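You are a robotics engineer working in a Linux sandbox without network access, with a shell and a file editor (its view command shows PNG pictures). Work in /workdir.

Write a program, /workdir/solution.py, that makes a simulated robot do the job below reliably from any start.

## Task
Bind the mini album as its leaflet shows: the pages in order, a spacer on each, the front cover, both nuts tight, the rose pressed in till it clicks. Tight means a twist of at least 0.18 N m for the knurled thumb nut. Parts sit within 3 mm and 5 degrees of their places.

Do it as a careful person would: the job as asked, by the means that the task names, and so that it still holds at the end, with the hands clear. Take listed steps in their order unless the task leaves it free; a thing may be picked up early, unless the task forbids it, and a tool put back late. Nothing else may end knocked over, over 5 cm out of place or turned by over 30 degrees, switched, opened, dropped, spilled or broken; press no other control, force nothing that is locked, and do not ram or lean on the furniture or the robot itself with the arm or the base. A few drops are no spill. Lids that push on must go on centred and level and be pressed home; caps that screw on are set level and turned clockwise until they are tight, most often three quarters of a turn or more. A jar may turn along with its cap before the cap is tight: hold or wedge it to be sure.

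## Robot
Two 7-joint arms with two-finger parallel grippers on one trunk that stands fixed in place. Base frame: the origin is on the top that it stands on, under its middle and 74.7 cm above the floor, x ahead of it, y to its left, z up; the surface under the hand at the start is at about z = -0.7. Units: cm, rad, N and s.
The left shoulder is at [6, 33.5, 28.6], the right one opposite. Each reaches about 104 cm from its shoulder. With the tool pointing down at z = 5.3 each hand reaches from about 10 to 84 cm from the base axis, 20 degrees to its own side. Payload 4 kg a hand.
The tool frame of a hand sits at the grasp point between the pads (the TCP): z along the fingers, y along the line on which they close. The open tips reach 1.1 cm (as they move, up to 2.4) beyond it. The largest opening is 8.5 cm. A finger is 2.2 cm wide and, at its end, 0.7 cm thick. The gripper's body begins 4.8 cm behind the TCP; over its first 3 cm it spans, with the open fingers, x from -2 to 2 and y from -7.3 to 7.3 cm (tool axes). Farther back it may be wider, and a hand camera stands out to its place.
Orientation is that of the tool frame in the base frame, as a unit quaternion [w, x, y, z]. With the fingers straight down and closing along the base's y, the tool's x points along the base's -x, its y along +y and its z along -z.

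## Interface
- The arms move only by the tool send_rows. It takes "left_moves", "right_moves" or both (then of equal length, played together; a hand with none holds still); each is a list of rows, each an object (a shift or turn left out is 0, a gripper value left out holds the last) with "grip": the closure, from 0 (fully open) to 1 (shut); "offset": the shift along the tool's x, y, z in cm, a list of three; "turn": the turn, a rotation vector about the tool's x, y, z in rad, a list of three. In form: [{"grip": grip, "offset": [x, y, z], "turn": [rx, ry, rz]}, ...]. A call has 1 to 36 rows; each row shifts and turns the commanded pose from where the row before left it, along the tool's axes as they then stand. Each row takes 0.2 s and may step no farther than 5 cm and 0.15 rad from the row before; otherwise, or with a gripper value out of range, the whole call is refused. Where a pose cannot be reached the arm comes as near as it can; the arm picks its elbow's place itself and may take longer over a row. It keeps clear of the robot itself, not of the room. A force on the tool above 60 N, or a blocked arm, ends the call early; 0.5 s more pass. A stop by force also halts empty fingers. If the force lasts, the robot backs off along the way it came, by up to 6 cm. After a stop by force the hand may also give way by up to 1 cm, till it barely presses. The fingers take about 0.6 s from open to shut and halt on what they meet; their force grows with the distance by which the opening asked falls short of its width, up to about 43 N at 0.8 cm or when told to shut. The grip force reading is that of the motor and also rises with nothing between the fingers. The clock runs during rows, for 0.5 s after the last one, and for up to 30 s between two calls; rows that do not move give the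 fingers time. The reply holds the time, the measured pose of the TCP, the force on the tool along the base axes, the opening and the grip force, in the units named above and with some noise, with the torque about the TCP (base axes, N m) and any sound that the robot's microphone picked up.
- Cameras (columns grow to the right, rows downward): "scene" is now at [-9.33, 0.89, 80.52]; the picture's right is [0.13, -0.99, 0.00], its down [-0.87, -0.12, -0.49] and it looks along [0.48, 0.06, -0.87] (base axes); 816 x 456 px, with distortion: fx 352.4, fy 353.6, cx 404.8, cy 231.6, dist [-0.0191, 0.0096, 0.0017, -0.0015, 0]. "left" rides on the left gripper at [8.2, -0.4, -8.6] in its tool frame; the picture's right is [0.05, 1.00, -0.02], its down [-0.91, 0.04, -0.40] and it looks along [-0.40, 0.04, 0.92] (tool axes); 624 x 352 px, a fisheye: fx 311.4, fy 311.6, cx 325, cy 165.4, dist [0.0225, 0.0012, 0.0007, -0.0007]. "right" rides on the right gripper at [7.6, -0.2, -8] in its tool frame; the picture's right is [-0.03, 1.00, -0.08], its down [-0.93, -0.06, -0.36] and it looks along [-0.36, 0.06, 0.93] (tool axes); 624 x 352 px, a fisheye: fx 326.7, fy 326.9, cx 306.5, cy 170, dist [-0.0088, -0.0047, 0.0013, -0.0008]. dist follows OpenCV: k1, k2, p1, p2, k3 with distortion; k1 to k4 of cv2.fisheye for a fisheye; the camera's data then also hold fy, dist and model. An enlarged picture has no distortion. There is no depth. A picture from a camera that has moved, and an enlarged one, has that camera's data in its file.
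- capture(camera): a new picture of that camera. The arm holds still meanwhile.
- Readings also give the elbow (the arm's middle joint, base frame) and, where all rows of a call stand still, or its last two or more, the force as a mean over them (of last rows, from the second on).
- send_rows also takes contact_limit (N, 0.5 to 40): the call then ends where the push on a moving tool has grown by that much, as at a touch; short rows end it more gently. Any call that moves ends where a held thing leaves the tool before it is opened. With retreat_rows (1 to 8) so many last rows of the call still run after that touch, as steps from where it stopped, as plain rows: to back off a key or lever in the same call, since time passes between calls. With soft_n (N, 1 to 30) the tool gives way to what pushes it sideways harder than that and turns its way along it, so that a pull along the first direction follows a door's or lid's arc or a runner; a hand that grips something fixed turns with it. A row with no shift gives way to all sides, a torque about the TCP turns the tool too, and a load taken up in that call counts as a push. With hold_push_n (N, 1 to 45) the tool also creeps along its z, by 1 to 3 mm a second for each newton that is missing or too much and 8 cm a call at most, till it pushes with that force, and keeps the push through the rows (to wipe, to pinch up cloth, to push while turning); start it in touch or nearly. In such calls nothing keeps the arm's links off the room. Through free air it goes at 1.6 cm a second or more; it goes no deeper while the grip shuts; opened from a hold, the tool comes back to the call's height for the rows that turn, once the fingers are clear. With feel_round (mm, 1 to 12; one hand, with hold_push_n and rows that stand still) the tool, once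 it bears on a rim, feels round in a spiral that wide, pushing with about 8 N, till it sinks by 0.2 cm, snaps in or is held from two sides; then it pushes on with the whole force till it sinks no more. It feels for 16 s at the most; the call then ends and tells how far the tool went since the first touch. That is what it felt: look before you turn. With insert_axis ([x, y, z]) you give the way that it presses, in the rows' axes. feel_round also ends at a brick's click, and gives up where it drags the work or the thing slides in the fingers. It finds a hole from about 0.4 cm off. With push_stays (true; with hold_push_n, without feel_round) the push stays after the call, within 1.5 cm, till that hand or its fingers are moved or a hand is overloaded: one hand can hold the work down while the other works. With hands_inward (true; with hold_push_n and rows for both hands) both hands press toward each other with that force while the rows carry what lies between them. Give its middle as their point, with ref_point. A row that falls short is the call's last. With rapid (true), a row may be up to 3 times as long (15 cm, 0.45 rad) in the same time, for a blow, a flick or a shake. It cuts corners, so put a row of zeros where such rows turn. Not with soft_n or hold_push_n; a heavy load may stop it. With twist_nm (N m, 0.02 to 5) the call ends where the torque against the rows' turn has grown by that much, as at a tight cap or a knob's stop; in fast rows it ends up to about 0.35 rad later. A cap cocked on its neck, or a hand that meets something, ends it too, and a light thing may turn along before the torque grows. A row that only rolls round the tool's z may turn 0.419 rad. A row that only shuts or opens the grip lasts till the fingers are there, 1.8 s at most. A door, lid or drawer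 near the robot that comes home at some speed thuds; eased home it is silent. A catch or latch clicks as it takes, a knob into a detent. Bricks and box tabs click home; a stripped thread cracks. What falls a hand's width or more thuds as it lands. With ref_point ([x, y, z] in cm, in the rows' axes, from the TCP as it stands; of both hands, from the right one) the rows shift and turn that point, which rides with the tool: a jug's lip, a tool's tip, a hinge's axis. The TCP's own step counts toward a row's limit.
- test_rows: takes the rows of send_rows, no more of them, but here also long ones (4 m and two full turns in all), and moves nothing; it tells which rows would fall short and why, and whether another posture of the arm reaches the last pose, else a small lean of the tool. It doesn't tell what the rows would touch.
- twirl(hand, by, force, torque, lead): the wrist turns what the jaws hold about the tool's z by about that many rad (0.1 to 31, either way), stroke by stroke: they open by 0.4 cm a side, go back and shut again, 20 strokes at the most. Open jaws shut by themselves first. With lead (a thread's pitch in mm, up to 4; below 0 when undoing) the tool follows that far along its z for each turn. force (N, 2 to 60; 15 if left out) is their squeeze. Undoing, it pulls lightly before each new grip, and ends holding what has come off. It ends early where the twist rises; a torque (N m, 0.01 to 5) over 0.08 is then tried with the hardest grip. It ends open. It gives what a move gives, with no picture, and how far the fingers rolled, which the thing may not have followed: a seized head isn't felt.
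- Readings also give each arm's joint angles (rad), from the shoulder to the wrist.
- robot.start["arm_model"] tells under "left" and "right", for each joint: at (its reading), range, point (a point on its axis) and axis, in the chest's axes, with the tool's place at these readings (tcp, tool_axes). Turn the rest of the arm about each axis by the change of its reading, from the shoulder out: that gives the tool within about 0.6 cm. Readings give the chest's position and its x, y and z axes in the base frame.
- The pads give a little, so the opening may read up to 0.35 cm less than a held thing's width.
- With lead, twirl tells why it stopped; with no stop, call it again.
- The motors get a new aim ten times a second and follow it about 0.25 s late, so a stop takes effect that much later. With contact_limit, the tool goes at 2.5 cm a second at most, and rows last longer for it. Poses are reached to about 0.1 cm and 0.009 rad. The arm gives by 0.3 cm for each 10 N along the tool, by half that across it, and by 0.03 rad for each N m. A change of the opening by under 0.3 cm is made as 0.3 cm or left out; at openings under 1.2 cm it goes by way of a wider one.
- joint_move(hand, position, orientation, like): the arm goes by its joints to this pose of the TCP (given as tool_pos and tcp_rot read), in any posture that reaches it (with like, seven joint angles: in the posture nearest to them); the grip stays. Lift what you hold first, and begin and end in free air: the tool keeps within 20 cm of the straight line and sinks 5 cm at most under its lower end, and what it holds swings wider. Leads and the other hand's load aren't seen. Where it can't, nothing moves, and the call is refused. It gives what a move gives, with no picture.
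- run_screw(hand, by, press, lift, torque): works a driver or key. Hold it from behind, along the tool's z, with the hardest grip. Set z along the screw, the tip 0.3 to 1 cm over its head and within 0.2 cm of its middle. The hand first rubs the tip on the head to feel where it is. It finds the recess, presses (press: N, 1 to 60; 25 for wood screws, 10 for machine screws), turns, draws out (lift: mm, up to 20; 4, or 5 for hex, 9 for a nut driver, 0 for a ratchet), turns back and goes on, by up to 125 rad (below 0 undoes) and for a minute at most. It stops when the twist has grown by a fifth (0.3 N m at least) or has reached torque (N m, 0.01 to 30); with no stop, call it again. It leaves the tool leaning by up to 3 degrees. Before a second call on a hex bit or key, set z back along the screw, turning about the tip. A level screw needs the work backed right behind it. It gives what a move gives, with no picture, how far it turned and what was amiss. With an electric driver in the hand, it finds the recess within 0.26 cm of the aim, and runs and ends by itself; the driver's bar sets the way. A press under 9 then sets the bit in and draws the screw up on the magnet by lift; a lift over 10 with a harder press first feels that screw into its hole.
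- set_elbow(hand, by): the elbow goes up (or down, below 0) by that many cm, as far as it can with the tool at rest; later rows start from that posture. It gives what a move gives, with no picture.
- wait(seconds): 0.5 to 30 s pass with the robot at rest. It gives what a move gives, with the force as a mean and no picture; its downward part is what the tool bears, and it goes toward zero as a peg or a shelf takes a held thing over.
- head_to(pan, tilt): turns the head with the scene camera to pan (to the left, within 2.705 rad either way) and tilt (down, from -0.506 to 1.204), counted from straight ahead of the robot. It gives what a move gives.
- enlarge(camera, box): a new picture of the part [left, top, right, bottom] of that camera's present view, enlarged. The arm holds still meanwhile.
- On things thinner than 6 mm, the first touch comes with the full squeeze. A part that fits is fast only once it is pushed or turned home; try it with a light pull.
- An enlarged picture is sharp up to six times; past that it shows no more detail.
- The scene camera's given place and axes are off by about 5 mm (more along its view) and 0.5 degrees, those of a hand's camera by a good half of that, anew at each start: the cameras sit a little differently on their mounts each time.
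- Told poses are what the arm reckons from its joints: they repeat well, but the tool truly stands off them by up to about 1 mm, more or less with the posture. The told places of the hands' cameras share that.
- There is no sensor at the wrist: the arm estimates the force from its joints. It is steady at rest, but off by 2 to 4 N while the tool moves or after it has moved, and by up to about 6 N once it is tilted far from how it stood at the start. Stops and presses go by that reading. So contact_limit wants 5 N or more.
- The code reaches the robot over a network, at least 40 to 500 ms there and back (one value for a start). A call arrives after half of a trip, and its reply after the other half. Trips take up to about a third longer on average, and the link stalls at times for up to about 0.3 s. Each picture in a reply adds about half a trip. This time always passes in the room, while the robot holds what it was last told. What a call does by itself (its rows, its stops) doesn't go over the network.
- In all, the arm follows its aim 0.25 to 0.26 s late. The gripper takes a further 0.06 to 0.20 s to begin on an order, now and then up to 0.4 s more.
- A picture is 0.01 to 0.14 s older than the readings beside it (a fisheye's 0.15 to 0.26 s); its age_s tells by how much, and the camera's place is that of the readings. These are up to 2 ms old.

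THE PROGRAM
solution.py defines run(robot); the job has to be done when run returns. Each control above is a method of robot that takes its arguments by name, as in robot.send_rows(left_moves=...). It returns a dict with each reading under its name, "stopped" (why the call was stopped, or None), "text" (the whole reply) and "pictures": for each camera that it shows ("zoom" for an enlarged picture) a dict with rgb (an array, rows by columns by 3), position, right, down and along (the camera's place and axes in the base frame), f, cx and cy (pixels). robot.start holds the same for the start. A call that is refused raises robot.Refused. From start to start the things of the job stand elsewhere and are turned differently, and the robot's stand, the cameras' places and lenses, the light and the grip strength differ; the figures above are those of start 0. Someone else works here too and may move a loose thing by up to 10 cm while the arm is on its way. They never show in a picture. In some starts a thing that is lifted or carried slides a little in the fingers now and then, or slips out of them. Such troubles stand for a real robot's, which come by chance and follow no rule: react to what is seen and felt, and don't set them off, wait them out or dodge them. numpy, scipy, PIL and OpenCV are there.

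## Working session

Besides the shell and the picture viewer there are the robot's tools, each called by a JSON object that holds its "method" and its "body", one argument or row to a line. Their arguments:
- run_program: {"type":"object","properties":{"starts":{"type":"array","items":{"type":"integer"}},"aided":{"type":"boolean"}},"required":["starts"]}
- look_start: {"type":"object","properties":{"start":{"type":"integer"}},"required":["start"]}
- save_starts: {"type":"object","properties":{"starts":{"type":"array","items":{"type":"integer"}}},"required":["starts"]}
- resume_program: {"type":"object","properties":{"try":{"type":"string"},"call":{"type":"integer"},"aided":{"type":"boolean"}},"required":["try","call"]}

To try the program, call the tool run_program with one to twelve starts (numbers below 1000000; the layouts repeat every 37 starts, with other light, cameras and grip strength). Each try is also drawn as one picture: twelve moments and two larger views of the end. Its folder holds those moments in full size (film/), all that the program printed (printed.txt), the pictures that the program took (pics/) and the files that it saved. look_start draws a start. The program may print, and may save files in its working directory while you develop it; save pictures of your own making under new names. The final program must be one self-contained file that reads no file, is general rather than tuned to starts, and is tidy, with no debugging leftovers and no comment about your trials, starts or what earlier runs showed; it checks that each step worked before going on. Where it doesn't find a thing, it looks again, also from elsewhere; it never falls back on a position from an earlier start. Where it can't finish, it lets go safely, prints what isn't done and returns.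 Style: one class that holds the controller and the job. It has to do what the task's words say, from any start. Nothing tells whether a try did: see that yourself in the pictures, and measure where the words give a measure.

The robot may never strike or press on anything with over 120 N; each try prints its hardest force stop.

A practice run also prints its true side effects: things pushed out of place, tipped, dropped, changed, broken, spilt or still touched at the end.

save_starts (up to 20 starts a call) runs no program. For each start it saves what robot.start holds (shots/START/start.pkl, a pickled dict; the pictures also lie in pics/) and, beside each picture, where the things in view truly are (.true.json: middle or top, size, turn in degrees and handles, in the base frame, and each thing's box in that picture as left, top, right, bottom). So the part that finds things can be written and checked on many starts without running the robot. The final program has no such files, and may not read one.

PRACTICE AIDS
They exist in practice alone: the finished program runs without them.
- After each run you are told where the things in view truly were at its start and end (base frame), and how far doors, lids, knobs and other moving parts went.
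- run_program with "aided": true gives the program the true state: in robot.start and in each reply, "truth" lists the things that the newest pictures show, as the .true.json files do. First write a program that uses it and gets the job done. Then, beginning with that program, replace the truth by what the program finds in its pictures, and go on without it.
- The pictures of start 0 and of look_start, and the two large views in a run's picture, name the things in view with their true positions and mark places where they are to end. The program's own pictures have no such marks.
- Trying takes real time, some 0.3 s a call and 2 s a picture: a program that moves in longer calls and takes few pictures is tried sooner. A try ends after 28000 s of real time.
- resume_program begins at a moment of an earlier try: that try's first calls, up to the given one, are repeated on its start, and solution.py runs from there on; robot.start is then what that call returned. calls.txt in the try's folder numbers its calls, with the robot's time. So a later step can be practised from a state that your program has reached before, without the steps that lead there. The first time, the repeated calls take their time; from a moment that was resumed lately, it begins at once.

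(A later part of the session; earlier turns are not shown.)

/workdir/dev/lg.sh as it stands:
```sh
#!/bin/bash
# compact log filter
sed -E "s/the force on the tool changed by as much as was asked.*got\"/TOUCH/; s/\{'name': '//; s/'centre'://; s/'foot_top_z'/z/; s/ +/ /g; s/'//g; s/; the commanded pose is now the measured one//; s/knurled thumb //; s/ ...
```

```bash
cd /workdir && cat src/d_draw.py src/e_find.py
```

```text
# ---------------------------------------------------------------- drawings of the parts
# An edge point is a row of: its place, the edge's direction, and on which side the surface is
# brighter when seen from above (1: to the left, -1: to the right, 0: either).

def line(start, end, bright=0, step=0.3):
    start, end = np.array(start, float), np.array(end, float)
    count = max(2, int(length(end - start) / step + 0.43))
    points = start + (np.arange(count)[:, None] + 0.5) / count * (end - start)
    return np.hstack([points, np.tile([*(end - start) / length(end - start), bright], (count, 1))])


def ring(middle, radius, count, bright=0):
    angles = np.linspace(0, 2 * np.pi, count, endpoint=False)
    outward = np.stack([np.cos(angles), np.sin(angles), 0 * angles], 1)
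    return np.hstack([middle + radius * outward, np.cross([0, 0, 1], outward), np.full((count, 1), bright)])


def oblong(x0, x1, y0, y1, z, bright=0, corner=0.1):
    return np.vstack([line((x0 + corner, y0, z), (x1 - corner, y0, z), bright),
                      line((x1, y0 + corner, z), (x1, y1 - corner, z), bright),
                      line((x1 - corner, y1, z), (x0 + corner, y1, z), bright),
                      line((x0, y1 - corner, z), (x0, y0 + corner, z), bright)])


def facing(edges, eye):
    """Which points of an outline lie on a wall that is turned towards the eye."""
    return (np.cross(edges[:, 3:6], [0, 0, 1]) * (eye - edges[:, :3])).sum(1) > 0


def flanks(middle, radius, z0, z1, eye, step):
    """The two upright outlines of a standing cylinder."""
    towards = eye[:2] - middle[:2]
    half = np.arccos(radius / max(length(towards), radius))
    angles = np.arctan2(towards[1], towards[0]) + np.array([half, -half])
    feet = middle[:2] + radius * np.stack([np.cos(angles), np.sin(angles)], 1)
    return np.vstack([line((*foot, z0), (*foot, z1), step=step) for foot in feet])


def not_behind(edges, middle, radius, top, eye):
    """The edge points that a standing cylinder doesn't hide."""
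    rays = eye - edges[:, :3]
    shares = np.clip((top - edges[:, 2]) / rays[:, 2], 0, 1)
    nearest = ((middle[:2] - edges[:, :2]) * rays[:, :2]).sum(1) / (length(rays[:, :2]) ** 2 + 1e-9)
    passing = edges[:, :2] + np.clip(nearest, 0, shares)[:, None] * rays[:, :2]
    return edges[length(passing - middle[:2]) > radius]


# The drawings have their origin on the part's top face, midway between the holes; x runs along
# the spine and y from the fore edge to the spine. One measured scale applies to all of them.
HOLES = np.array([[-3.234, 0, 0], [3.234, 0, 0]])
POST_HEIGHT = 6.32
PITCH = 0.08
NUT_RISE = 0.45         # how far above its seat a nut meets the thread
ORNAMENT = np.array([-0.28, -5.55, 0])
BEZEL = np.array([-0.74, -6.48, 0])
BEZEL_HEIGHT = 0.82


def draw_card(half_spine, fore_edge, back_edge, eye):
    outline = oblong(-half_spine, half_spine, fore_edge, back_edge, 0)
    holes = np.vstack([ring(hole, 0.345, 16) for hole in HOLES])
    return np.vstack([outline[~facing(outline, eye)], holes[facing(holes, eye)]])


def draw_page(eye):
    printed = [oblong(2.636, 4.176, -10.779, -2.218, 0, 1, 0.35), oblong(-4.009, 2.161, -10.777, -6.479, 0, 1),
               *(ring((-3.424, -2.651 - 0.832 * i, 0), 0.235, 8, 1) for i in range(4))]
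    return not_behind(np.vstack([draw_card(4.885, -11.456, 1.101, eye), *printed]), ORNAMENT, 1.8, 0.8, eye)


def draw_cover(eye):
    border = [oblong(-4.46, 4.445, -10.955, -2.035, 0, 1, 0.4), oblong(-4.38, 4.365, -10.875, -2.115, 0, -1, 0.4)]
    rims = [ring(BEZEL + (0, 0, BEZEL_HEIGHT), radius, 30) for radius in (1.523, 1.847)]
    return np.vstack([draw_card(5.162, -11.715, 1.369, eye), *border, *rims])


def draw_spacer(eye):
    return np.vstack([oblong(-4.887, 4.887, -1.011, 1.011, 0), *(ring(hole, 0.347, 16, -1) for hole in HOLES)])


def draw_nut(eye):
    foot = ring((0, 0, -0.8), 1.24, 32)
    return np.vstack([ring((0, 0, 0), 1.2, 48), ring((0, 0, 0), 0.308, 24, -1), foot[facing(foot, eye)]])


def draw_rose(eye):
    foot, petals = ring((0, 0, -1.38), 1.48, 60), ring((0, 0, 0), 1.43, 60)
    return np.vstack([foot[facing(foot, eye)], petals[~facing(petals, eye)],
                      flanks(np.zeros(2), 1.48, -1.38, -0.15, eye, 0.15)])


def draw_posts(eye):
    return np.vstack([edges for hole in HOLES
                      for edges in (ring(hole + (0, 0, POST_HEIGHT), 0.185, 16, 1),
                                    flanks(hole, 0.275, POST_HEIGHT - 1.1, POST_HEIGHT - 0.25, eye, 0.1))])


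def draw_back(eye):
    dots = [ring((-3.164 + 1.251 * row, -10.453 + 1.251 * (column + row % 2 / 2), 0), 0.302, 8, -1)
            for row in range(6) for column in range(8 - row % 2)]
    paper = np.vstack([oblong(-4.64, 4.64, -11.214, -1.198, 0, 1), *dots])
    for hole in HOLES:
        paper = not_behind(paper, hole, 0.4, POST_HEIGHT, eye)
    return np.vstack([paper, draw_posts(eye), oblong(-5.162, 5.162, -11.715, 1.369, 0)])


def part_kind(draw, middle, half, thickness=0.0, grip=(0, 0, 0), width=0.0, symmetry=1, swatches=()):
    """'half' spans its top face about 'middle'; the fingertips go to 'grip', where it is 'width'
    wide; 'symmetry' is how many turns look alike (0: all); its colour shows at 'swatches'."""
    return SimpleNamespace(draw=draw, middle=np.array(middle, float), half=np.array(half), thickness=thickness,
                           grip=np.array(grip, float), width=width, symmetry=symmetry, holes=HOLES * bool(symmetry),
                           swatches=np.array([(x, y, 0) for x, y, *_ in swatches]))


SPINE_STRIP = [(x, y) for x in np.linspace(-2.2, 2.2, 5) for y in (0.3, -0.5, -1.3)]
PAGE = part_kind(draw_page, (0, -5.18, 0), (4.89, 6.28), 0.2, ORNAMENT + (0, 0, 0.13), 3.1, 1, SPINE_STRIP)
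COVER = part_kind(draw_cover, (0, -5.18, 0), (5.16, 6.54), 0.32, BEZEL + (0, 0, 0.13), 3.7, 1, SPINE_STRIP)
SPACER = part_kind(draw_spacer, (0, 0, 0), (4.89, 1.01), 0.8, (0, 0, -0.64), 2.02, 2,
                   [(x, y) for x in (-4.2, -2.2, -1.6, 1.6, 2.2, 4.2) for y in (-0.4, 0.4)])
NUT = part_kind(draw_nut, (0, 0, 0), (1.24, 1.24), 1.11, (0, 0, -0.8), 2.4, 0, ring((0, 0, 0), 0.75, 10))
ROSE = part_kind(draw_rose, (0, 0, 0), (1.48, 1.48), 1.38, (0, 0, -0.55), 2.96, 0, ring((0, 0, 0), 0.9, 10))
BACK = part_kind(draw_back, (0, -5.18, 0), (5.16, 6.54), 0.3, swatches=SPINE_STRIP[::3] + SPINE_STRIP[1::3])
POSTS = part_kind(draw_posts, (0, 0, POST_HEIGHT), (3.6, 0.4))

# Each thing's kind and its tint in white light.
THINGS = {"red page": (PAGE, (1, 0.28, 0.34)), "orange page": (PAGE, (1, 0.56, 0.3)),
          "green page": (PAGE, (0.62, 1, 0.48)), "blue page": (PAGE, (0.32, 0.58, 1)),
          "purple page": (PAGE, (0.72, 0.46, 1)), "front cover": (COVER, (0.42, 0.95, 0.97)),
          "back cover": (BACK, (0.42, 0.95, 0.97)), "spacer": (SPACER, (1, 0.82, 0.62)),
          "nut": (NUT, (1, 0.74, 0.3)), "rose": (ROSE, (1, 0.55, 0.74))}
PAGES = [name for name, (kind, _) in THINGS.items() if kind is PAGE]


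def grasps(kind, scale):
    """The tool's poses on a part, each after a measure of its drawbacks; the best first."""
    sides = {1: [(np.pi / 2, 0), (0, 8), (np.pi, 8)], 2: [(0, 0), (np.pi, 0)],
             0: [(side, 0) for side in np.arange(8) * np.pi / 4]}[kind.symmetry]
    shifts = (0, 2.2, -2.2) if kind is SPACER else (0,)
    choices = []
    for (side, drawback), shift, lean in product(sides, shifts, np.arange(-4, 5) * 0.15):
        corner = (shift + np.clip(1.6 * lean, -0.7, 0.7), 0, FINGER_HALF_WIDTH * abs(np.sin(lean)))
        choices.append((drawback + 4 * abs(shift) + 60 * abs(lean),
                        hand_pose(scale * kind.grip + apply(yawed(side), corner), side, lean)))
    return sorted(choices, key=lambda choice: choice[0])


# ---------------------------------------------------------------- finding parts

SURE = 0.74             # the share of a drawing that has to show in a picture
LIKELY = 0.55           # the share that is enough where the part is known to be
SPANS = (0.3, 0.2, 0.1, 0.05)


def drawn_edges(view, kind, pose, scale):
    edges = kind.draw(apply(inverse(pose), view.pose[:3, 3]) / scale)
    edges[:, :3] *= scale
    return edges


def tinted_like(name, colours):
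    """Which colours are near that thing's tint, and nearer than to grey or to others of its kind."""
    kind, tint = THINGS[name]
    rivals = [other for other_kind, other in THINGS.values() if other_kind is kind] + [(1, 1, 1)]
    tints = colours / (colours.max(-1, keepdims=True) + 1e-6)
    return length(tints - tint) <= np.minimum(0.35, length(tints[..., None, :] - rivals).min(-1))


def has_colour(view, name, pose, scale):
    kind = THINGS[name][0]
    pixels = project(view, apply(pose, scale * kind.swatches))
    colours = sample(view.rgb, pixels[None])[0]
    glaring = (colours[:, :2].min(1) > 225) & (name in ("nut", "spacer"))
    return np.mean((tinted_like(name, colours / view.white) | glaring) & in_picture(view, pixels)) > 0.45


def match(view, kind, guess, scale, reach, swing):
    """Poses in the guess's plane, within 'reach' and 'swing' of it, at which the drawing lies
    on edges of the picture; the likeliest first."""
    cell = 0.08 if kind.symmetry == 0 else 0.14
    plane = guess @ frame(scale * kind.middle)
    margin = scale * length(kind.half) + 1
    flat = np.log(flattened(view, plane, np.add(reach, margin), cell) + 30)
    slopes = cv2.Sobel(flat, -1, 0, 1, scale=1 / 8) + 1j * cv2.Sobel(flat, -1, 1, 0, scale=1 / 8)
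    field = (slopes ** 2).sum(2) / ((np.abs(slopes) ** 2).sum(2) + 0.08 ** 2)
    field = cv2.GaussianBlur(np.dstack([field.real, field.imag]), (0, 0), 1.0)
    size = int(margin / cell)
    step = 0.3 / length(kind.half)
    swing = min(swing, np.pi / kind.symmetry) if kind.symmetry else 0
    eye = apply(inverse(plane), view.pose[:3, 3])
    best = best_yaw = -1
    for yaw in step * np.arange(-round(swing / step), round(swing / step) + 1):
        local = yawed(yaw) @ frame(-scale * kind.middle)
        edges = drawn_edges(view, kind, plane @ local, scale)
        ends = apply(local, np.stack([edges[:, :3], edges[:, :3] + 0.01 * edges[:, 3:6]]))
        ends = eye[:2] + (ends[..., :2] - eye[:2]) * eye[2] / (eye[2] - ends[..., 2:])
        double = 2 * np.arctan2(*(ends[1] - ends[0]).T[::-1])
        cells = np.clip(np.round(ends[0] / cell).astype(int), -size, size) + size
        stencil = np.zeros((2 * size + 1, 2 * size + 1, 2), np.float32)
        np.add.at(stencil, tuple(cells.T), -np.stack([np.cos(double), np.sin(double)], 1) / len(edges))
        score = cv2.matchTemplate(field, stencil, cv2.TM_CCORR)
        best_yaw = np.where(score > best, yaw, best_yaw)
        best = np.maximum(score, best)
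    peaks = np.argwhere((best == cv2.dilate(best, np.ones((11, 11)))) & (best > 0.15))
    for peak in sorted(peaks, key=lambda place: -best[tuple(place)]):
        shift = (peak - (np.array(best.shape) - 1) / 2) * cell
        yield plane @ frame((*shift, 0), (0, 0, best_yaw[tuple(peak)])) @ frame(-scale * kind.middle)


def fit(view, kind, pose, scale, play, spans=SPANS):
    """Moves the drawing onto the picture's edges. 'play' is how far it may be off: sideways, in
    height, in tilt and in yaw. Gives the pose and the share of the drawing that was found."""
    weights = 1 / np.array(play)[[0, 0, 1, 2, 2, 3]]
    middle = scale * kind.middle

    def moved(change):
        return pose @ frame(middle + change[:3], change[3:]) @ frame(-middle)

    def misses(change):
        return ((project(view, apply(moved(change), edges[:, :3])) - pixels) * across).sum(1)

    def cost(change):
        ratio = misses(change) * (strength > 0) / slack
        return np.concatenate([np.sign(ratio) * np.sqrt(np.log1p(ratio ** 2)), weights * change])

    change = np.zeros(6)
    for span in spans:
        edges = drawn_edges(view, kind, moved(change), scale)
        if view.hidden:
            edges = edges[~view.hidden(apply(moved(change), edges[:, :3]))]
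        if len(edges) < 12:
            return pose, 0.0
        pixels, across, strength = find_edges(view, moved(change), edges, span)
        slack = max(0.6, 0.3 * span * view.focal[0] / apart(view.pose, pose @ frame(middle)))
        change = least_squares(cost, change, method="lm", max_nfev=150).x
    return moved(change), np.mean((strength > 0) & (np.abs(misses(change)) < 1.5 * slack))


def find(view, name, guess, scale, reach, swing, play, most=1, needed=SURE):
    """Where the picture shows things of that name near the guess; the surest first."""
    kind = THINGS[name][0]
    likely = (pose for pose in match(view, kind, guess, scale, reach, swing) if has_colour(view, name, pose, scale))
    fits = [fit(view, kind, pose, scale, play) for pose in islice(likely, 2 * most + 1)]
    if kind.symmetry == 1 and all(share < 0.85 for _, share in fits):
        fits += [fit(view, kind, pose, scale, play, (0.8, 0.6, 0.4, *SPANS)) for pose, _ in fits]
    found = []
    for pose, share in sorted(fits, key=lambda pair: -pair[1]):
        if share >= needed and all(apart(pose, other) > 1.8 for other in found):
            found.append(pose)
    return found[:most]


def behind_fingers(view, tool, opening):
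    """A test of which points the gripper hides from its own camera."""
    eye = apply(inverse(tool), view.pose[:3, 3])

    def hidden(points):
        points = apply(inverse(tool), points)
        covered = np.zeros(len(points), bool)
        for x in (-1.25, 0, 1.25):
            share = (eye[0] - x) / np.maximum(eye[0] - points[:, 0], 1e-3)
            _, y, z = (eye + share[:, None] * (points - eye)).T
            up, out = FINGERTIP - z, np.abs(y) - opening / 2
            covered |= (share < 1.02) & (up > -0.1) & (out > -0.1) & (out < 1.1 + 0.2 * up ** 2)
        return covered | ~in_picture(view, project(view, apply(tool, points)))

    return hidden


def paper_white(view, album, scale):
    paper = flattened(view, album @ frame((0, -6.2 * scale, 0)), 3.5, 0.1)
    return np.percentile(paper.reshape(-1, 3), 70, axis=0)


def calibration(sightings, scale):
    """From each hand's views of the back cover and its pose in each: how the hand's camera truly
    sits, where the album is for that hand, and the album's scale."""
    marks = np.array([(x, y, 0) for x in (-4.6, 4.6) for y in (-11.2, -6, -1.2)] + [(0, 0, POST_HEIGHT)])
    seen = [[project(view, apply(pose, scale * marks)) for view, pose in sightings[hand]] for hand in HANDS]

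    def unpacked(values):
        rows = dict(zip(HANDS, values[1:].reshape(2, 4, 3)))
        return ({hand: frame(*rows[hand][:2]) for hand in HANDS},
                {hand: sightings[hand][0][1] @ frame(*rows[hand][2:]) for hand in HANDS}, scale + values[0])

    def misses(values):
        corrections, albums, new_scale = unpacked(values)
        errors = [0.02 * values[1:].reshape(2, 4, 3)[:, 0].ravel()]
        for hand, pixels in zip(HANDS, seen):
            for (view, _), wanted in zip(sightings[hand], pixels):
                pose = view.pose @ inverse(view.told @ corrections[hand]) @ albums[hand]
                errors.append((project(view, apply(pose, new_scale * marks)) - wanted).ravel() * 20 / view.focal[0])
        return np.concatenate(errors)

    return unpacked(least_squares(misses, np.zeros(25), loss="soft_l1", f_scale=0.05).x)


def page_order(view, sheet):
    """The pages in the order in which a leaflet in that plane adds them; None if it shows no such steps.

    The leaflet draws each page in full colour in the step that adds it, and pale from then on."""
    cell = 0.15
    flat = flattened(view, sheet, (12, 28), cell)
    colours = (flat + 1) / (cv2.blur(cv2.dilate(flat, np.ones((31, 31))), (31, 31)) + 1)
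    tints = colours / colours.max(-1, keepdims=True)
    places = {}
    for name in PAGES:
        likeness = (1 - tints.min(-1)) ** 2 * np.exp(-(length(tints - THINGS[name][1]) / 0.3) ** 2)
        likeness = cv2.GaussianBlur(likeness * tinted_like(name, colours), (0, 0), 1.2 / cell)
        if likeness.max() < 0.02:
            return None
        places[name] = cell * np.array(np.unravel_index(likeness.argmax(), likeness.shape))
    if min(length(a - b) for a, b in combinations(places.values(), 2)) < 5:
        return None
    top = max(up for up, _ in places.values())
    return sorted(PAGES, key=lambda name: (round((top - places[name][0]) / 8.5), -places[name][1]))
```

```bash
cd /workdir && sed -n 296,372p src/f_job.py; echo ------; cat dev/e1.py; echo ------; cat dev/hook.py; echo -----; cat dev/mk.py; echo ----; cat dev/ed.py; echo; cat dev/odd.py; tail -n 3 dev/full.py dev/nonut.py
```

```text
        order = self.read_leaflet()
        self.calibrate()
        return order

    # ------------------------------------------------------------ fetching a part

    def lying(self, kind, x, y):
        """The pose of a part that lies at that place of the bench."""
        height = kind.thickness - BACK.thickness + (0.7 if kind.symmetry == 1 else 0)
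        return self.bench @ frame((x, y, self.scale * height)) @ frame(-self.scale * kind.middle)

    def search(self, name):
        """Yields lists of places at which such things seem to lie: as the head sees them, then the hands."""
        kind = THINGS[name][0]
        most, play = (1, (1, 1, 0.05, 0.1)) if kind.symmetry == 1 else (5, (1, 1, 0.01, 0.1))
        areas = (30, -30, 0) if kind is PAGE else (0, 30, -30) if kind is ROSE else (-30, 0, 30)
        for y in areas:
            self.park()
            view = self.look("scene", self.bench @ frame((-2, y, 0)), (22, 26))
            yield find(view, name, self.lying(kind, -2, y), self.scale, (21, 24), np.pi, play, most)
        spots = list(product((-10, 6), (-44, -22, 0, 22, 44)))
        first = (-10, areas[0])
        if self.last_seen is not None:
            first = np.minimum(apply(inverse(self.bench), self.last_seen)[:2], (8, np.inf))
            spots.append(first)
        for x, y in sorted(spots, key=lambda spot: length(np.subtract(spot, first))):
            middle = apply(self.bench, (x, y, 0))
            try:
                self.go_over([hand_pose(middle, side, lean) @ frame((0, 0, -20))
                              for side in np.arange(8) * np.pi / 4 for lean in (0, -0.3)])
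            except Trouble:
                continue
            self.open_to(FULL_OPENING)
            view = self.look(self.hand, frame(middle), 17)
            yield find(view, name, self.lying(kind, x, y), self.scale, 15, np.pi, play, most)

    def plan_grasp(self, kind, poses, seat):
        """The easiest way to take one of the things at these poses and set it on its seat, or None."""
        turns = {1: [0], 2: [0, np.pi], 0: np.arange(4) * np.pi / 2 if kind is NUT else [0]}[kind.symmetry]
        ways = np.array([apart(pose, self.bench) for pose in poses])
        best = SimpleNamespace(cost=np.inf)
        for (drawback, grasp), hand in product(grasps(kind, self.scale), HANDS):
            if drawback > best.cost:
                break
            goals = [self.seat_pose(seat, hand) @ yawed(turn) for turn in turns]
            joints, strain = self.postures(hand, [pose @ grasp for pose in (*poses, *goals)])
            picks, places = np.split(joints.reshape(-1, 7), [2 * len(poses)])
            pick_cost, place_cost = np.split(strain.ravel(), [2 * len(poses)])
            pick_cost += np.repeat(0.5 * (ways - ways.min()) + [self.misgiving(hand, pose @ grasp) for pose in poses], 2)
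            pick_cost += np.abs(picks - self.joints(hand)).max(1)
            cost = drawback + pick_cost[:, None] + place_cost + 2 * np.abs(picks[:, None] - places).max(2)
            i, j = np.unravel_index(cost.argmin(), cost.shape)
            if cost[i, j] < best.cost:
                best = SimpleNamespace(cost=cost[i, j], hand=hand, grasp=grasp, pose=poses[i // 2], joints=picks[i],
                                       turn=turns[j // 2])
        return best if np.isfinite(best.cost) else None

    def misgiving(self, hand, tool):
        """A cost for a grasp that is like those that have come to nothing in this step."""
        return sum(3 * (hand == other_hand) + 4 * (tool[:3, 1] @ other[:3, 1]) ** 4
                   for other_hand, other in self.attempted if apart(tool, other) < 1.8)

    def look_at(self, name, guess, reach, swing, play, needed=LIKELY):
        """The pose of the thing of that name that the hand's camera sees near the guess, or None."""
        kind = THINGS[name][0]
        view = self.look(self.hand, guess @ frame(self.scale * kind.middle), self.scale * kind.half + reach)
        found = find(view, name, guess, self.scale, reach, swing, play, 1 + (reach > 2 and kind.symmetry != 1), needed)
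        return min(found, key=lambda pose: apart(pose, guess), default=None)

    def sightings(self, name, mistaken):
        for poses in self.search(name):
            poses = [pose for pose in poses if all(apart(pose, other) > 1.5 for other in mistaken)]
            if poses:
                return poses
        raise Trouble(f"no {name} is to be seen within reach")

    def approach(self, name, seat):
------
def _truths(b):
    T=[t for t in b.now.get('truth',[]) if t['name'].startswith(('knurl','album front','resin')) and t['centre'][2]>b.bench[2,3]+3]
    return [(t['name'][:5],t['centre'],t['yaw'],t['foot_top_z'],t['tilt']) for t in T]
def _roll(b,r,o,a):
    h=b.hand; log('roll %.1f %.2f -> %.2f'%(o,a,r),'q7 %.2f q3 %.2f'%(b.joints()[6],b.joints()[2]),'w',b.opening(),b.now[h+'_grip_force'],'F',b.now[h+'_ft_force'],'Tz',b.twist(),'tips',np.round(apply(inverse(b.albums[h])@b.tool(),(0,0,FINGERTIP)),2),'room %.1f'%b.clearance(h)(forward(b.chains[h],b.joints())[1]).min())
wrap('roll',_roll)
wrap('is_tight',lambda b,r,*a: log('is_tight',r,b.twist()))
wrap('push',lambda b,r,*a,**k: log('push',a,k,b.now[b.hand+'_ft_force'],'tips',np.round(apply(inverse(b.albums[b.hand])@b.tool(),(0,0,FINGERTIP)),2),b.clicked))
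wrap('release',lambda b,r: abs((b.tool()-b.aim)[2,3])>0.15 and log('AIM OFF',(b.tool()-b.aim)[:3,3]))
wrap('inspect',lambda b,r,name,seat,*a: (name in('nut','rose') or r is None) and log('inspect',name,P(r),_truths(b)))
def experiment(b):
    if STATE is None: b.order=b.persist(b.survey); b.k=0
    steps=b.steps(b.order)
    try:
        for b.k in range(b.k,len(steps)):
            if SKIP(b.k,steps[b.k][0]): continue
            checkpoint(b,'%d %s %s'%(b.k,steps[b.k][0],time.strftime('%H:%M:%S')))
            b.persist(*steps[b.k][1:])
    except Trouble as t: log('GIVING UP',t); print('GIVING UP',t)
    checkpoint(b,'end '+time.strftime('%H:%M:%S')); b.stand_clear()
------


# ================= development hooks
import pickle, time, base64, functools
np.set_printoptions(precision=3, suppress=True, linewidth=200)
_LOG = open('log.txt', 'w'); _S = SimpleNamespace(calls=0, pics=0, depth=0, b=None, store=[])
def log(*a): print('%4d %6.1f' % (_S.calls, _S.b.now['time_s']), ' ' * _S.depth, *a, file=_LOG, flush=True)
def P(p, ref=None):
    if p is None: return 'None'
    if ref is not None: p = inverse(ref) @ p
    return '%s %s' % (np.round(p[:3, 3], 2), np.round(turn_of(p), 3))
def wrap(name, after=None, before=None):
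    if not hasattr(AlbumBinder, name): return
    f = getattr(AlbumBinder, name)
    def g(self, *a, **k):
        if before: before(self, *a, **k)
        try: r = f(self, *a, **k)
        except Trouble as t:
            if not getattr(t, 'seen', 0): t.seen = 1; log('TROUBLE in', name, t)
            raise
        if after: after(self, r, *a, **k)
        return r
    setattr(AlbumBinder, name, g)
def _call(self, r, control, **k):
    _S.calls += 1
    ex = [l for l in r['text'].split('\n') if not l.startswith(('left_', 'right_', 'chest', 'head', 'time_s')) and 'joints allow' not in l]
    if ex and control not in ('enlarge', 'capture', 'head_to'): log(control, [e[:230] for e in ex], self.hand and self.now[self.hand + '_ft_force'])
def _look(self, v, camera, *a, **k):
    v.id = _S.pics; _S.pics += 1
    pic = dict(self.now['pictures']['zoom']); cv2.imwrite('v%03d.png' % v.id, pic.pop('rgb')[:, :, ::-1])
    _S.store.append(dict(pic=pic, camera=camera, corr=self.corrections[camera], white=self.whites[camera], scale=self.scale, call=_S.calls,
                         tool=self.hand and self.tool(), opening=self.hand and self.opening(), fits=[], truth=self.now.get('truth'), albums=dict(self.albums)))
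_fit = fit
_KN = {id(v): k for k, v in list(globals().items()) if isinstance(v, SimpleNamespace) and hasattr(v, 'draw')}
def fit(view, kind, pose, *a, **k):
    r = _fit(view, kind, pose, *a, **k)
    _S.store[view.id]['fits'].append((_KN[id(kind)], r[0], float(r[1]), pose))
    if _KN[id(kind)] in ('POSTS',): log('fit v%d' % view.id, _KN[id(kind)], '%.2f' % r[1], P(r[0], pose))
    return r
def shares(): return [round(f[2], 2) for f in _S.store[-1]['fits']]
wrap('call', _call); wrap('look', _look)
wrap('look_at', lambda s, r, name, guess, *a, **k: log('look_at v%d' % (_S.pics - 1), name, shares(), P(r, guess), '| album:', P(r, s.albums[s.hand])))
wrap('plan_grasp', lambda s, r, kind, poses, *a, **k: log('plan NONE', [P(p) for p in poses]) if r is None else log('plan', len(poses), r.hand, 'cost %.1f side %.2f lean %.2f shift %.1f turn %.2f' % (r.cost, np.arctan2(r.grasp[1,0],r.grasp[0,0]), np.arcsin(r.grasp[2,0]), r.grasp[0,3]-s.scale*kind.grip[0], r.turn), P(r.pose, s.albums[r.hand])))
wrap('lower', lambda s, r, d, *a, **k: log('lower %.2f short %.2f' % (d, r), s.now[s.hand + '_ft_force'], 'err', (s.tool() - s.aim)[:3, 3]))
wrap('open_to', lambda s, r, o: o == 0 and log('shut', s.opening(), s.now[s.hand + '_grip_force'], s.now[s.hand + '_ft_force']))
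wrap('swing', lambda s, r, q, *a: np.abs(s.joints() - q).max() > 0.25 and log('swing off', s.joints() - q))
wrap('read_leaflet', lambda s, r: log(r))
wrap('find_album', lambda s, r: log('album', P(s.bench), s.scale))
wrap('calibrate', lambda s, r: [log('cal', h, P(s.corrections[h]), P(s.albums[h]), '%.4f' % s.scale, s.whites[h]) for h in HANDS])
def checkpoint(b, tag):
    log('==== checkpoint', tag, 'cpu %.0f' % time.process_time())
    d = {k: v for k, v in b.__dict__.items() if k not in ('robot', 'view', 'now', 'lenses')}
    if b.load: d['load'] = SimpleNamespace(**{**b.load.__dict__, 'kind': None})
    d['now'] = {k: v for k, v in b.now.items() if k not in ('pictures', 'truth')}
    d['lenses'] = {c: SimpleNamespace(**{**l.__dict__, 'rgb': l.rgb[:, :, :0], 'hidden': None}) for c, l in b.lenses.items()}
    pickle.dump(d, open('state_%d.pkl' % _S.calls, 'wb'))
def binder(robot, state=None):
    if state is None: b = AlbumBinder(robot)
    else:
        b = AlbumBinder.__new__(AlbumBinder); b.__dict__.update(pickle.loads(base64.b64decode(state[1]))); b.robot = robot
        b.now.update(robot.start); _S.calls = state[0]
        if b.load: b.load.kind = THINGS[b.load.name][0]
    _S.b = b
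    return b
def run(robot):
    try: experiment(binder(robot, STATE))
    finally: pickle.dump(_S.store, open('store.pkl', 'wb'))
def truths(b, *names):
    for t in b.now.get('truth', []):
        if t['name'].startswith(names): log('   truth', {k: v for k, v in t.items() if k not in ('box', 'size')})
-----
import sys,glob,base64,re
src=''.join(open(f).read() for f in sorted(glob.glob('/workdir/src/[a-z]_*.py')))
if len(sys.argv)>1:
    st='None'
    if len(sys.argv)>2: st=repr((int(re.findall(r'state_(\d+)',sys.argv[2])[0]),base64.b64encode(open(sys.argv[2],'rb').read())))
    src+=open('/workdir/dev/hook.py').read()+'STATE = '+st+'\n'+open(sys.argv[1]).read()
open('/workdir/solution.py','w').write(src); compile(src,'solution.py','exec')
----
import glob
def sub(a,b,count=1):
    fs=[f for f in glob.glob('/workdir/src/*.py') if a in open(f).read()]
    assert len(fs)==1,(fs,a)
    s=open(fs[0]).read(); assert count is None or s.count(a)==count,(s.count(a),a); open(fs[0],'w').write(s.replace(a,b))
def redef(head,new):
    "replaces the function or method that starts with head"
    fs=[f for f in glob.glob('/workdir/src/*.py') if head in open(f).read()]
    assert len(fs)==1,(fs,head)
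    L=open(fs[0]).read().split('\n'); I=[i for i,l in enumerate(L) if head in l]; assert len(I)==1,head; i=I[0]
    ind=len(L[i])-len(L[i].lstrip()); j=i+1
    while j<len(L) and (not L[j].strip() or len(L[j])-len(L[j].lstrip())>ind): j+=1
    if new.strip():
        while not L[j-1].strip(): j-=1
        L[i:j]=new.strip('\n').split('\n')
    else: del L[i:j]
    open(fs[0],'w').write('\n'.join(L))

"prints the unusual lines of logs"
import sys,re,glob,subprocess,ast
import numpy as np
for pat in sys.argv[1:]:
  for run in sorted(glob.glob('/workdir/runs/'+pat)):
    out=['--- '+run.split('/')[-1]]; step=''; shown=''; held=False; t0=0
    for l in open(run+'/log.txt'):
        l=l.rstrip(); odd=False
        if 'checkpoint' in l:
            t=float(l.split()[1])
            if step and t-t0>(125 if 'tightening' in step else 75): out.append('  (%s took %.0f s)'%(step,t-t0))
            t0=t; step=re.sub(r' \d\d:.*','',l.split('checkpoint')[1]).replace('laying in the ',''); held=False
            if 'end' in step: out.append(l)
            continue
        if re.search('TROUBLE|GIVING|AIM OFF|None|NONE|heard|left the tool|push|is_tight True|FORCED|MOVED|catch',l): odd=True
        m=re.search(r'look_at v\d+ ([a-z ]+) (\[.*?\]) \[(.*?)\] \[(.*?)\]',l)
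        if m:
            sh=max(ast.literal_eval(m[2])); d=np.array(m[3].split(),float); r=np.array(m[4].split(),float)
            if sh<{'rose':0.55,'front cover':0.75,'nut':0.78}.get(m[1],0.87): odd=True
            if held and m[1]!='front cover' and (np.abs(d).max()>(0.3 if 'page' in m[1] else 0.15) or np.abs(r).max()>0.03) or np.abs(r[:2]).max()>0.05: odd=True
        if re.search(r'  shut',l): held=True
        m=re.search(r'lower ([\d.]+) short ([-\d.]+)',l)
        if m and float(m[2])>(0.4 if re.search('nut|rose',step) else 0.1): odd=True
        m=re.search(r'POSTS ([\d.]+)',l)
        if m and float(m[1])<0.7: odd=True
        m=re.search(r'cost ([\d.]+)',l)
        if m and float(m[1])>14: odd=True
        if 'stopped' in l and 'as much as was asked' not in l: odd=True
        if odd:
            if shown!=step: out.append(' #'+step); shown=step
            out.append(l)
    print(subprocess.run(['/workdir/dev/lg.sh','165'],input='\n'.join(out),text=True,capture_output=True).stdout,end='')
==> dev/full.py <==
    except Trouble as t: log('GIVING UP',t); print('GIVING UP',t)
    checkpoint(b,'end '+time.strftime('%H:%M:%S')); b.stand_clear()
SKIP=lambda k,w: False

==> dev/nonut.py <==
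    except Trouble as t: log('GIVING UP',t); print('GIVING UP',t)
    checkpoint(b,'end '+time.strftime('%H:%M:%S')); b.stand_clear()
SKIP=lambda k,w: w.startswith(("tightening","trying"))
```

```bash
cd /workdir && ls runs; ls runs/019_start50 | head -20; python3 dev/odd.py '019_start50' | cut -c1-220 | head -80
```

```text
003_start0
005_start0
006_start0
007_start0
008_start0
009_start0
009_start1
009_start13
009_start19
009_start21
009_start28
009_start29
009_start3
009_start30
009_start31
009_start5
009_start9
010_start0
011_start0
012_start0
013_start1
013_start3
013_start5
013_start9
014_start3
015_start3
016_start3
017_start3
018_start1
019_start50
019_start56
019_start58
019_start66
calls.txt
film
film.png
log.txt
pics
printed.txt
solution.py
state_139.pkl
state_59.pkl
state_91.pkl
store.pkl
v000.png
v001.png
v002.png
v003.png
v004.png
v005.png
v006.png
v007.png
v008.png
--- 019_start50
 # 0 red page
 61 103.7 plan 1 left cost 15.2 side 1.57 lean -0.15 shift -0.0 turn 0.00 [-4.5 35.01 1.37] [0.008 -0.001 -0.001]
 # 1 spacer
 122 192.0 lower 5.52 short 5.20 [0.0, -1.2, 0.0] err [0. 0. 0.]
 127 204.9 TROUBLE in inspect a place is out of reach
 129 206.8 TROUBLE in inspect a place is out of reach
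 131 208.9 TROUBLE in inspect a place is out of reach
 133 210.8 TROUBLE in inspect a place is out of reach
 135 212.8 TROUBLE in inspect a place is out of reach
 137 215.1 TROUBLE in inspect a place is out of reach
 139 217.0 TROUBLE in inspect a place is out of reach
 139 217.0 GIVING UP a place is out of reach
 139 217.0 ==== checkpoint end 02:56:58 cpu 10
```

```bash
cd /workdir && sed -n '/checkpoint 1 spacer/,$p' runs/019_start50/log.txt | cut -c1-260 | head -40; echo; sed -n '/checkpoint 0 red/,$p' runs/019_start56/log.txt | cut -c1-240 | head -40
```

```text
(no output)
```

```bash
cd /workdir && grep -h -B3 -A1 "lower 5\|lower 4\.\|lower 3\.\|lower 2\." runs/01[38]_start*/log.txt runs/019_start{58,66}/log.txt | grep -i "stopped\|lower [2-5]" | cut -c1-230 | head -90
```

```text
  86  134.5  lower 5.91 short 0.00 [-0.3, -0.6, 3.7] err [-0.025 -0.043  0.053]
 122  184.1  lower 5.66 short 0.00 [-0.9, -1.1, 2.7] err [0.014 0.018 0.024]
 158  227.7  lower 4.88 short 0.00 [-2.6, 0.9, 4.3] err [ 0.018 -0.041  0.07 ]
 194  277.2  lower 4.60 short 0.00 [0.0, -0.7, 0.2] err [-0.041 -0.003  0.052]
 241  334.9  lower 3.81 short 0.00 [0.3, 2.8, 1.0] err [0.062 0.059 0.05 ]
 290  409.6  lower 3.60 short 0.00 [-0.7, -0.3, 1.4] err [ 0.012 -0.031  0.08 ]
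 345  480.1  lower 2.80 short 0.00 [-0.1, -0.6, 1.1] err [-0.007  0.046  0.049]
 386  539.3  lower 2.59 short 0.00 [-1.2, 1.7, 1.0] err [-0.001  0.082  0.122]
  88  136.6  lower 5.74 short 0.00 [-0.6, 0.3, 1.3] err [-0.019 -0.005  0.089]
 121  180.5  lower 5.56 short 0.00 [-1.5, 0.1, 2.7] err [-0.028 -0.062  0.103]
 154  222.4  lower 4.73 short 0.00 [-0.7, 1.5, 1.2] err [-0.027  0.039  0.063]
 187  265.9  lower 4.54 short 0.00 [-1.1, 1.1, 3.5] err [ 0.014 -0.042  0.09 ]
 224  311.0  lower 3.77 short 0.00 [1.0, -1.4, 1.9] err [-0.021  0.004  0.051]
 257  352.6  lower 3.51 short 0.00 [-0.8, 1.0, 2.5] err [-0.057  0.023  0.091]
 302  403.0  lower 2.72 short 0.00 [1.6, 0.0, 0.7] err [ 0.008 -0.006  0.079]
 346  461.6  lower 2.56 short 0.00 [-0.5, -0.9, 3.5] err [-0.01   0.026  0.171]
 612 1079.8  send_rows ["stopped in row 7 (left hand): the force on the tool changed by as much as was asked; the commanded pose now lies on the row's line, as far along as the tool got"] [0.1, -1.1, 2.8]
 612 1079.8  lower 2.00 short 0.96 [0.1, -1.1, 2.8] err [0. 0. 0.]
 133  184.1  send_rows ["stopped in row 3 (left hand): the force on the tool changed by as much as was asked; the commanded pose now lies on the row's line, as far along as the tool got"] [1.9, 0.5, 2.1]
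 133  184.1  lower 5.86 short 5.55 [1.9, 0.5, 2.1] err [0. 0. 0.]
 178  234.8  lower 5.11 short 0.00 [0.6, 1.3, 4.3] err [-0.068 -0.023  0.109]
 222  294.0  lower 4.78 short 0.00 [-0.1, -1.5, 2.6] err [0.045 0.006 0.051]
 256  336.5  lower 4.01 short 0.00 [0.8, 0.9, 0.3] err [0.055 0.025 0.091]
 296  384.6  lower 3.79 short 0.00 [3.1, 2.4, 5.2] err [ 0.035 -0.058  0.137]
 329  427.8  lower 2.94 short 0.00 [2.6, 0.6, 3.4] err [0.026 0.036 0.009]
 362  473.0  lower 2.72 short 0.00 [0.1, -1.4, 1.7] err [0.014 0.033 0.164]
 634 1085.4  send_rows ["stopped in row 7 (left hand): the force on the tool changed by as much as was asked; the commanded pose now lies on the row's line, as far along as the tool got"] [0.5, 2.5, 5.1]
 634 1085.4  lower 2.00 short 0.94 [0.5, 2.5, 5.1] err [0. 0. 0.]
 108  200.3  lower 5.86 short 0.00 [0.5, 0.1, 4.0] err [0.055 0.066 0.044]
 141  256.4  lower 5.64 short 0.00 [0.2, 0.7, 4.3] err [0.075 0.028 0.08 ]
 175  313.7  lower 4.86 short 0.00 [0.3, 0.5, 0.0] err [ 0.038 -0.083  0.067]
 208  368.6  lower 4.54 short 0.00 [1.0, 0.9, 2.9] err [0.062 0.025 0.055]
 243  429.4  lower 3.82 short 0.00 [0.0, 1.3, 1.9] err [ 0.051 -0.025  0.059]
 276  483.3  lower 3.58 short 0.00 [-0.6, 0.4, 4.1] err [ 0.033 -0.038  0.127]
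 309  540.8  lower 2.77 short 0.00 [-0.2, 0.8, -0.7] err [-0.027 -0.048 -0.032]
 342  595.6  lower 2.62 short 0.00 [0.1, 1.6, 5.7] err [-0.     0.056  0.18 ]
 604 1309.7  send_rows ["stopped in row 7 (left hand): the force on the tool changed by as much as was asked; the commanded pose now lies on the row's line, as far along as the tool got"] [-0.4, 1.2, 0.2]
 604 1309.7  lower 2.00 short 0.90 [-0.4, 1.2, 0.2] err [0. 0. 0.]
  94  139.2  lower 5.91 short 0.00 [-0.5, 0.7, 3.7] err [-0.015 -0.001  0.054]
 146  213.2  lower 5.65 short 0.00 [-0.3, -0.3, 1.9] err [0.004 0.014 0.038]
 178  253.9  lower 4.85 short 0.00 [-0.9, -0.5, 3.6] err [ 0.011 -0.022 -0.001]
 213  300.7  lower 4.60 short 0.00 [0.2, -0.1, 1.3] err [ 0.005 -0.016  0.042]
 246  348.9  lower 3.85 short 0.00 [-0.9, 0.6, -0.5] err [ 0.051 -0.031  0.012]
 279  400.1  lower 3.55 short 0.00 [0.3, -0.2, 2.2] err [-0.038 -0.009  0.042]
 314  443.4  lower 2.80 short 0.00 [-1.3, 0.4, 0.5] err [ 0.03  -0.038  0.022]
 369  511.7  lower 2.52 short 0.00 [-1.9, -0.7, 1.9] err [0.031 0.029 0.097]
 545  744.3  lower 3.09 short 0.00 [-0.2, 0.4, -0.1] err [ 0.011 -0.048 -0.011]
 616  896.4  lower 3.09 short 0.00 [0.1, 0.4, -0.2] err [-0.02  -0.016 -0.061]
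 650  997.1  lower 3.09 short 0.00 [-1.1, -0.5, -0.1] err [ 0.001 -0.008  0.009]
  99  156.9  lower 5.79 short 0.00 [0.8, 0.9, 1.8] err [-0.007 -0.006  0.053]
 144  209.7  lower 5.57 short 0.00 [1.0, 0.0, 2.4] err [-0.018  0.018  0.046]
 179  254.2  lower 4.76 short 0.00 [0.5, -0.9, 3.3] err [ 0.021 -0.024  0.028]
 211  296.7  send_rows ["stopped in row 12 (left hand): the force on the tool changed by as much as was asked; the commanded pose now lies on the row's line, as far along as the tool got"] [-1.0, -0.2, 1.0]
 211  296.7  lower 4.54 short 0.13 [-1.0, -0.2, 1.0] err [0. 0. 0.]
 244  338.8  lower 3.75 short 0.00 [0.7, 1.8, 0.4] err [-0.011 -0.055 -0.017]
 280  382.5  send_rows ["stopped in row 9 (left hand): the force on the tool changed by as much as was asked; the commanded pose now lies on the row's line, as far along as the tool got"] [0.4, -0.8, -0.3]
 281  383.4  lower 3.57 short 0.00 [1.9, 0.4, 4.7] err [ 0.017 -0.037  0.176]
 314  428.4  lower 2.73 short 0.00 [-0.6, -0.1, 0.4] err [-0.023 -0.019  0.049]
 346  471.5  lower 2.53 short 0.00 [-0.4, 0.3, 1.2] err [-0.031 -0.007  0.116]
 100  167.7  lower 5.90 short 0.00 [0.0, -0.7, 0.6] err [ 0.028  0.005 -0.036]
 138  223.7  lower 5.75 short 0.00 [-1.3, -1.5, 4.3] err [0.024 0.    0.097]
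 170  272.6  lower 4.93 short 0.00 [0.5, 0.5, 0.3] err [-0.02  -0.056  0.051]
 202  325.2  lower 4.65 short 0.00 [-0.1, -0.7, 1.5] err [ 0.021 -0.003  0.09 ]
 238  379.4  lower 3.88 short 0.00 [1.0, 0.6, 1.0] err [ 0.017 -0.006  0.015]
 282  451.6  lower 3.61 short 0.00 [0.5, -1.1, 4.1] err [-0.026  0.004  0.083]
 334  531.7  lower 2.78 short 0.00 [1.0, 0.9, 0.3] err [ 0.01  -0.014 -0.038]
 366  579.6  lower 2.60 short 0.00 [1.0, -1.0, 3.1] err [0.05  0.02  0.108]
```

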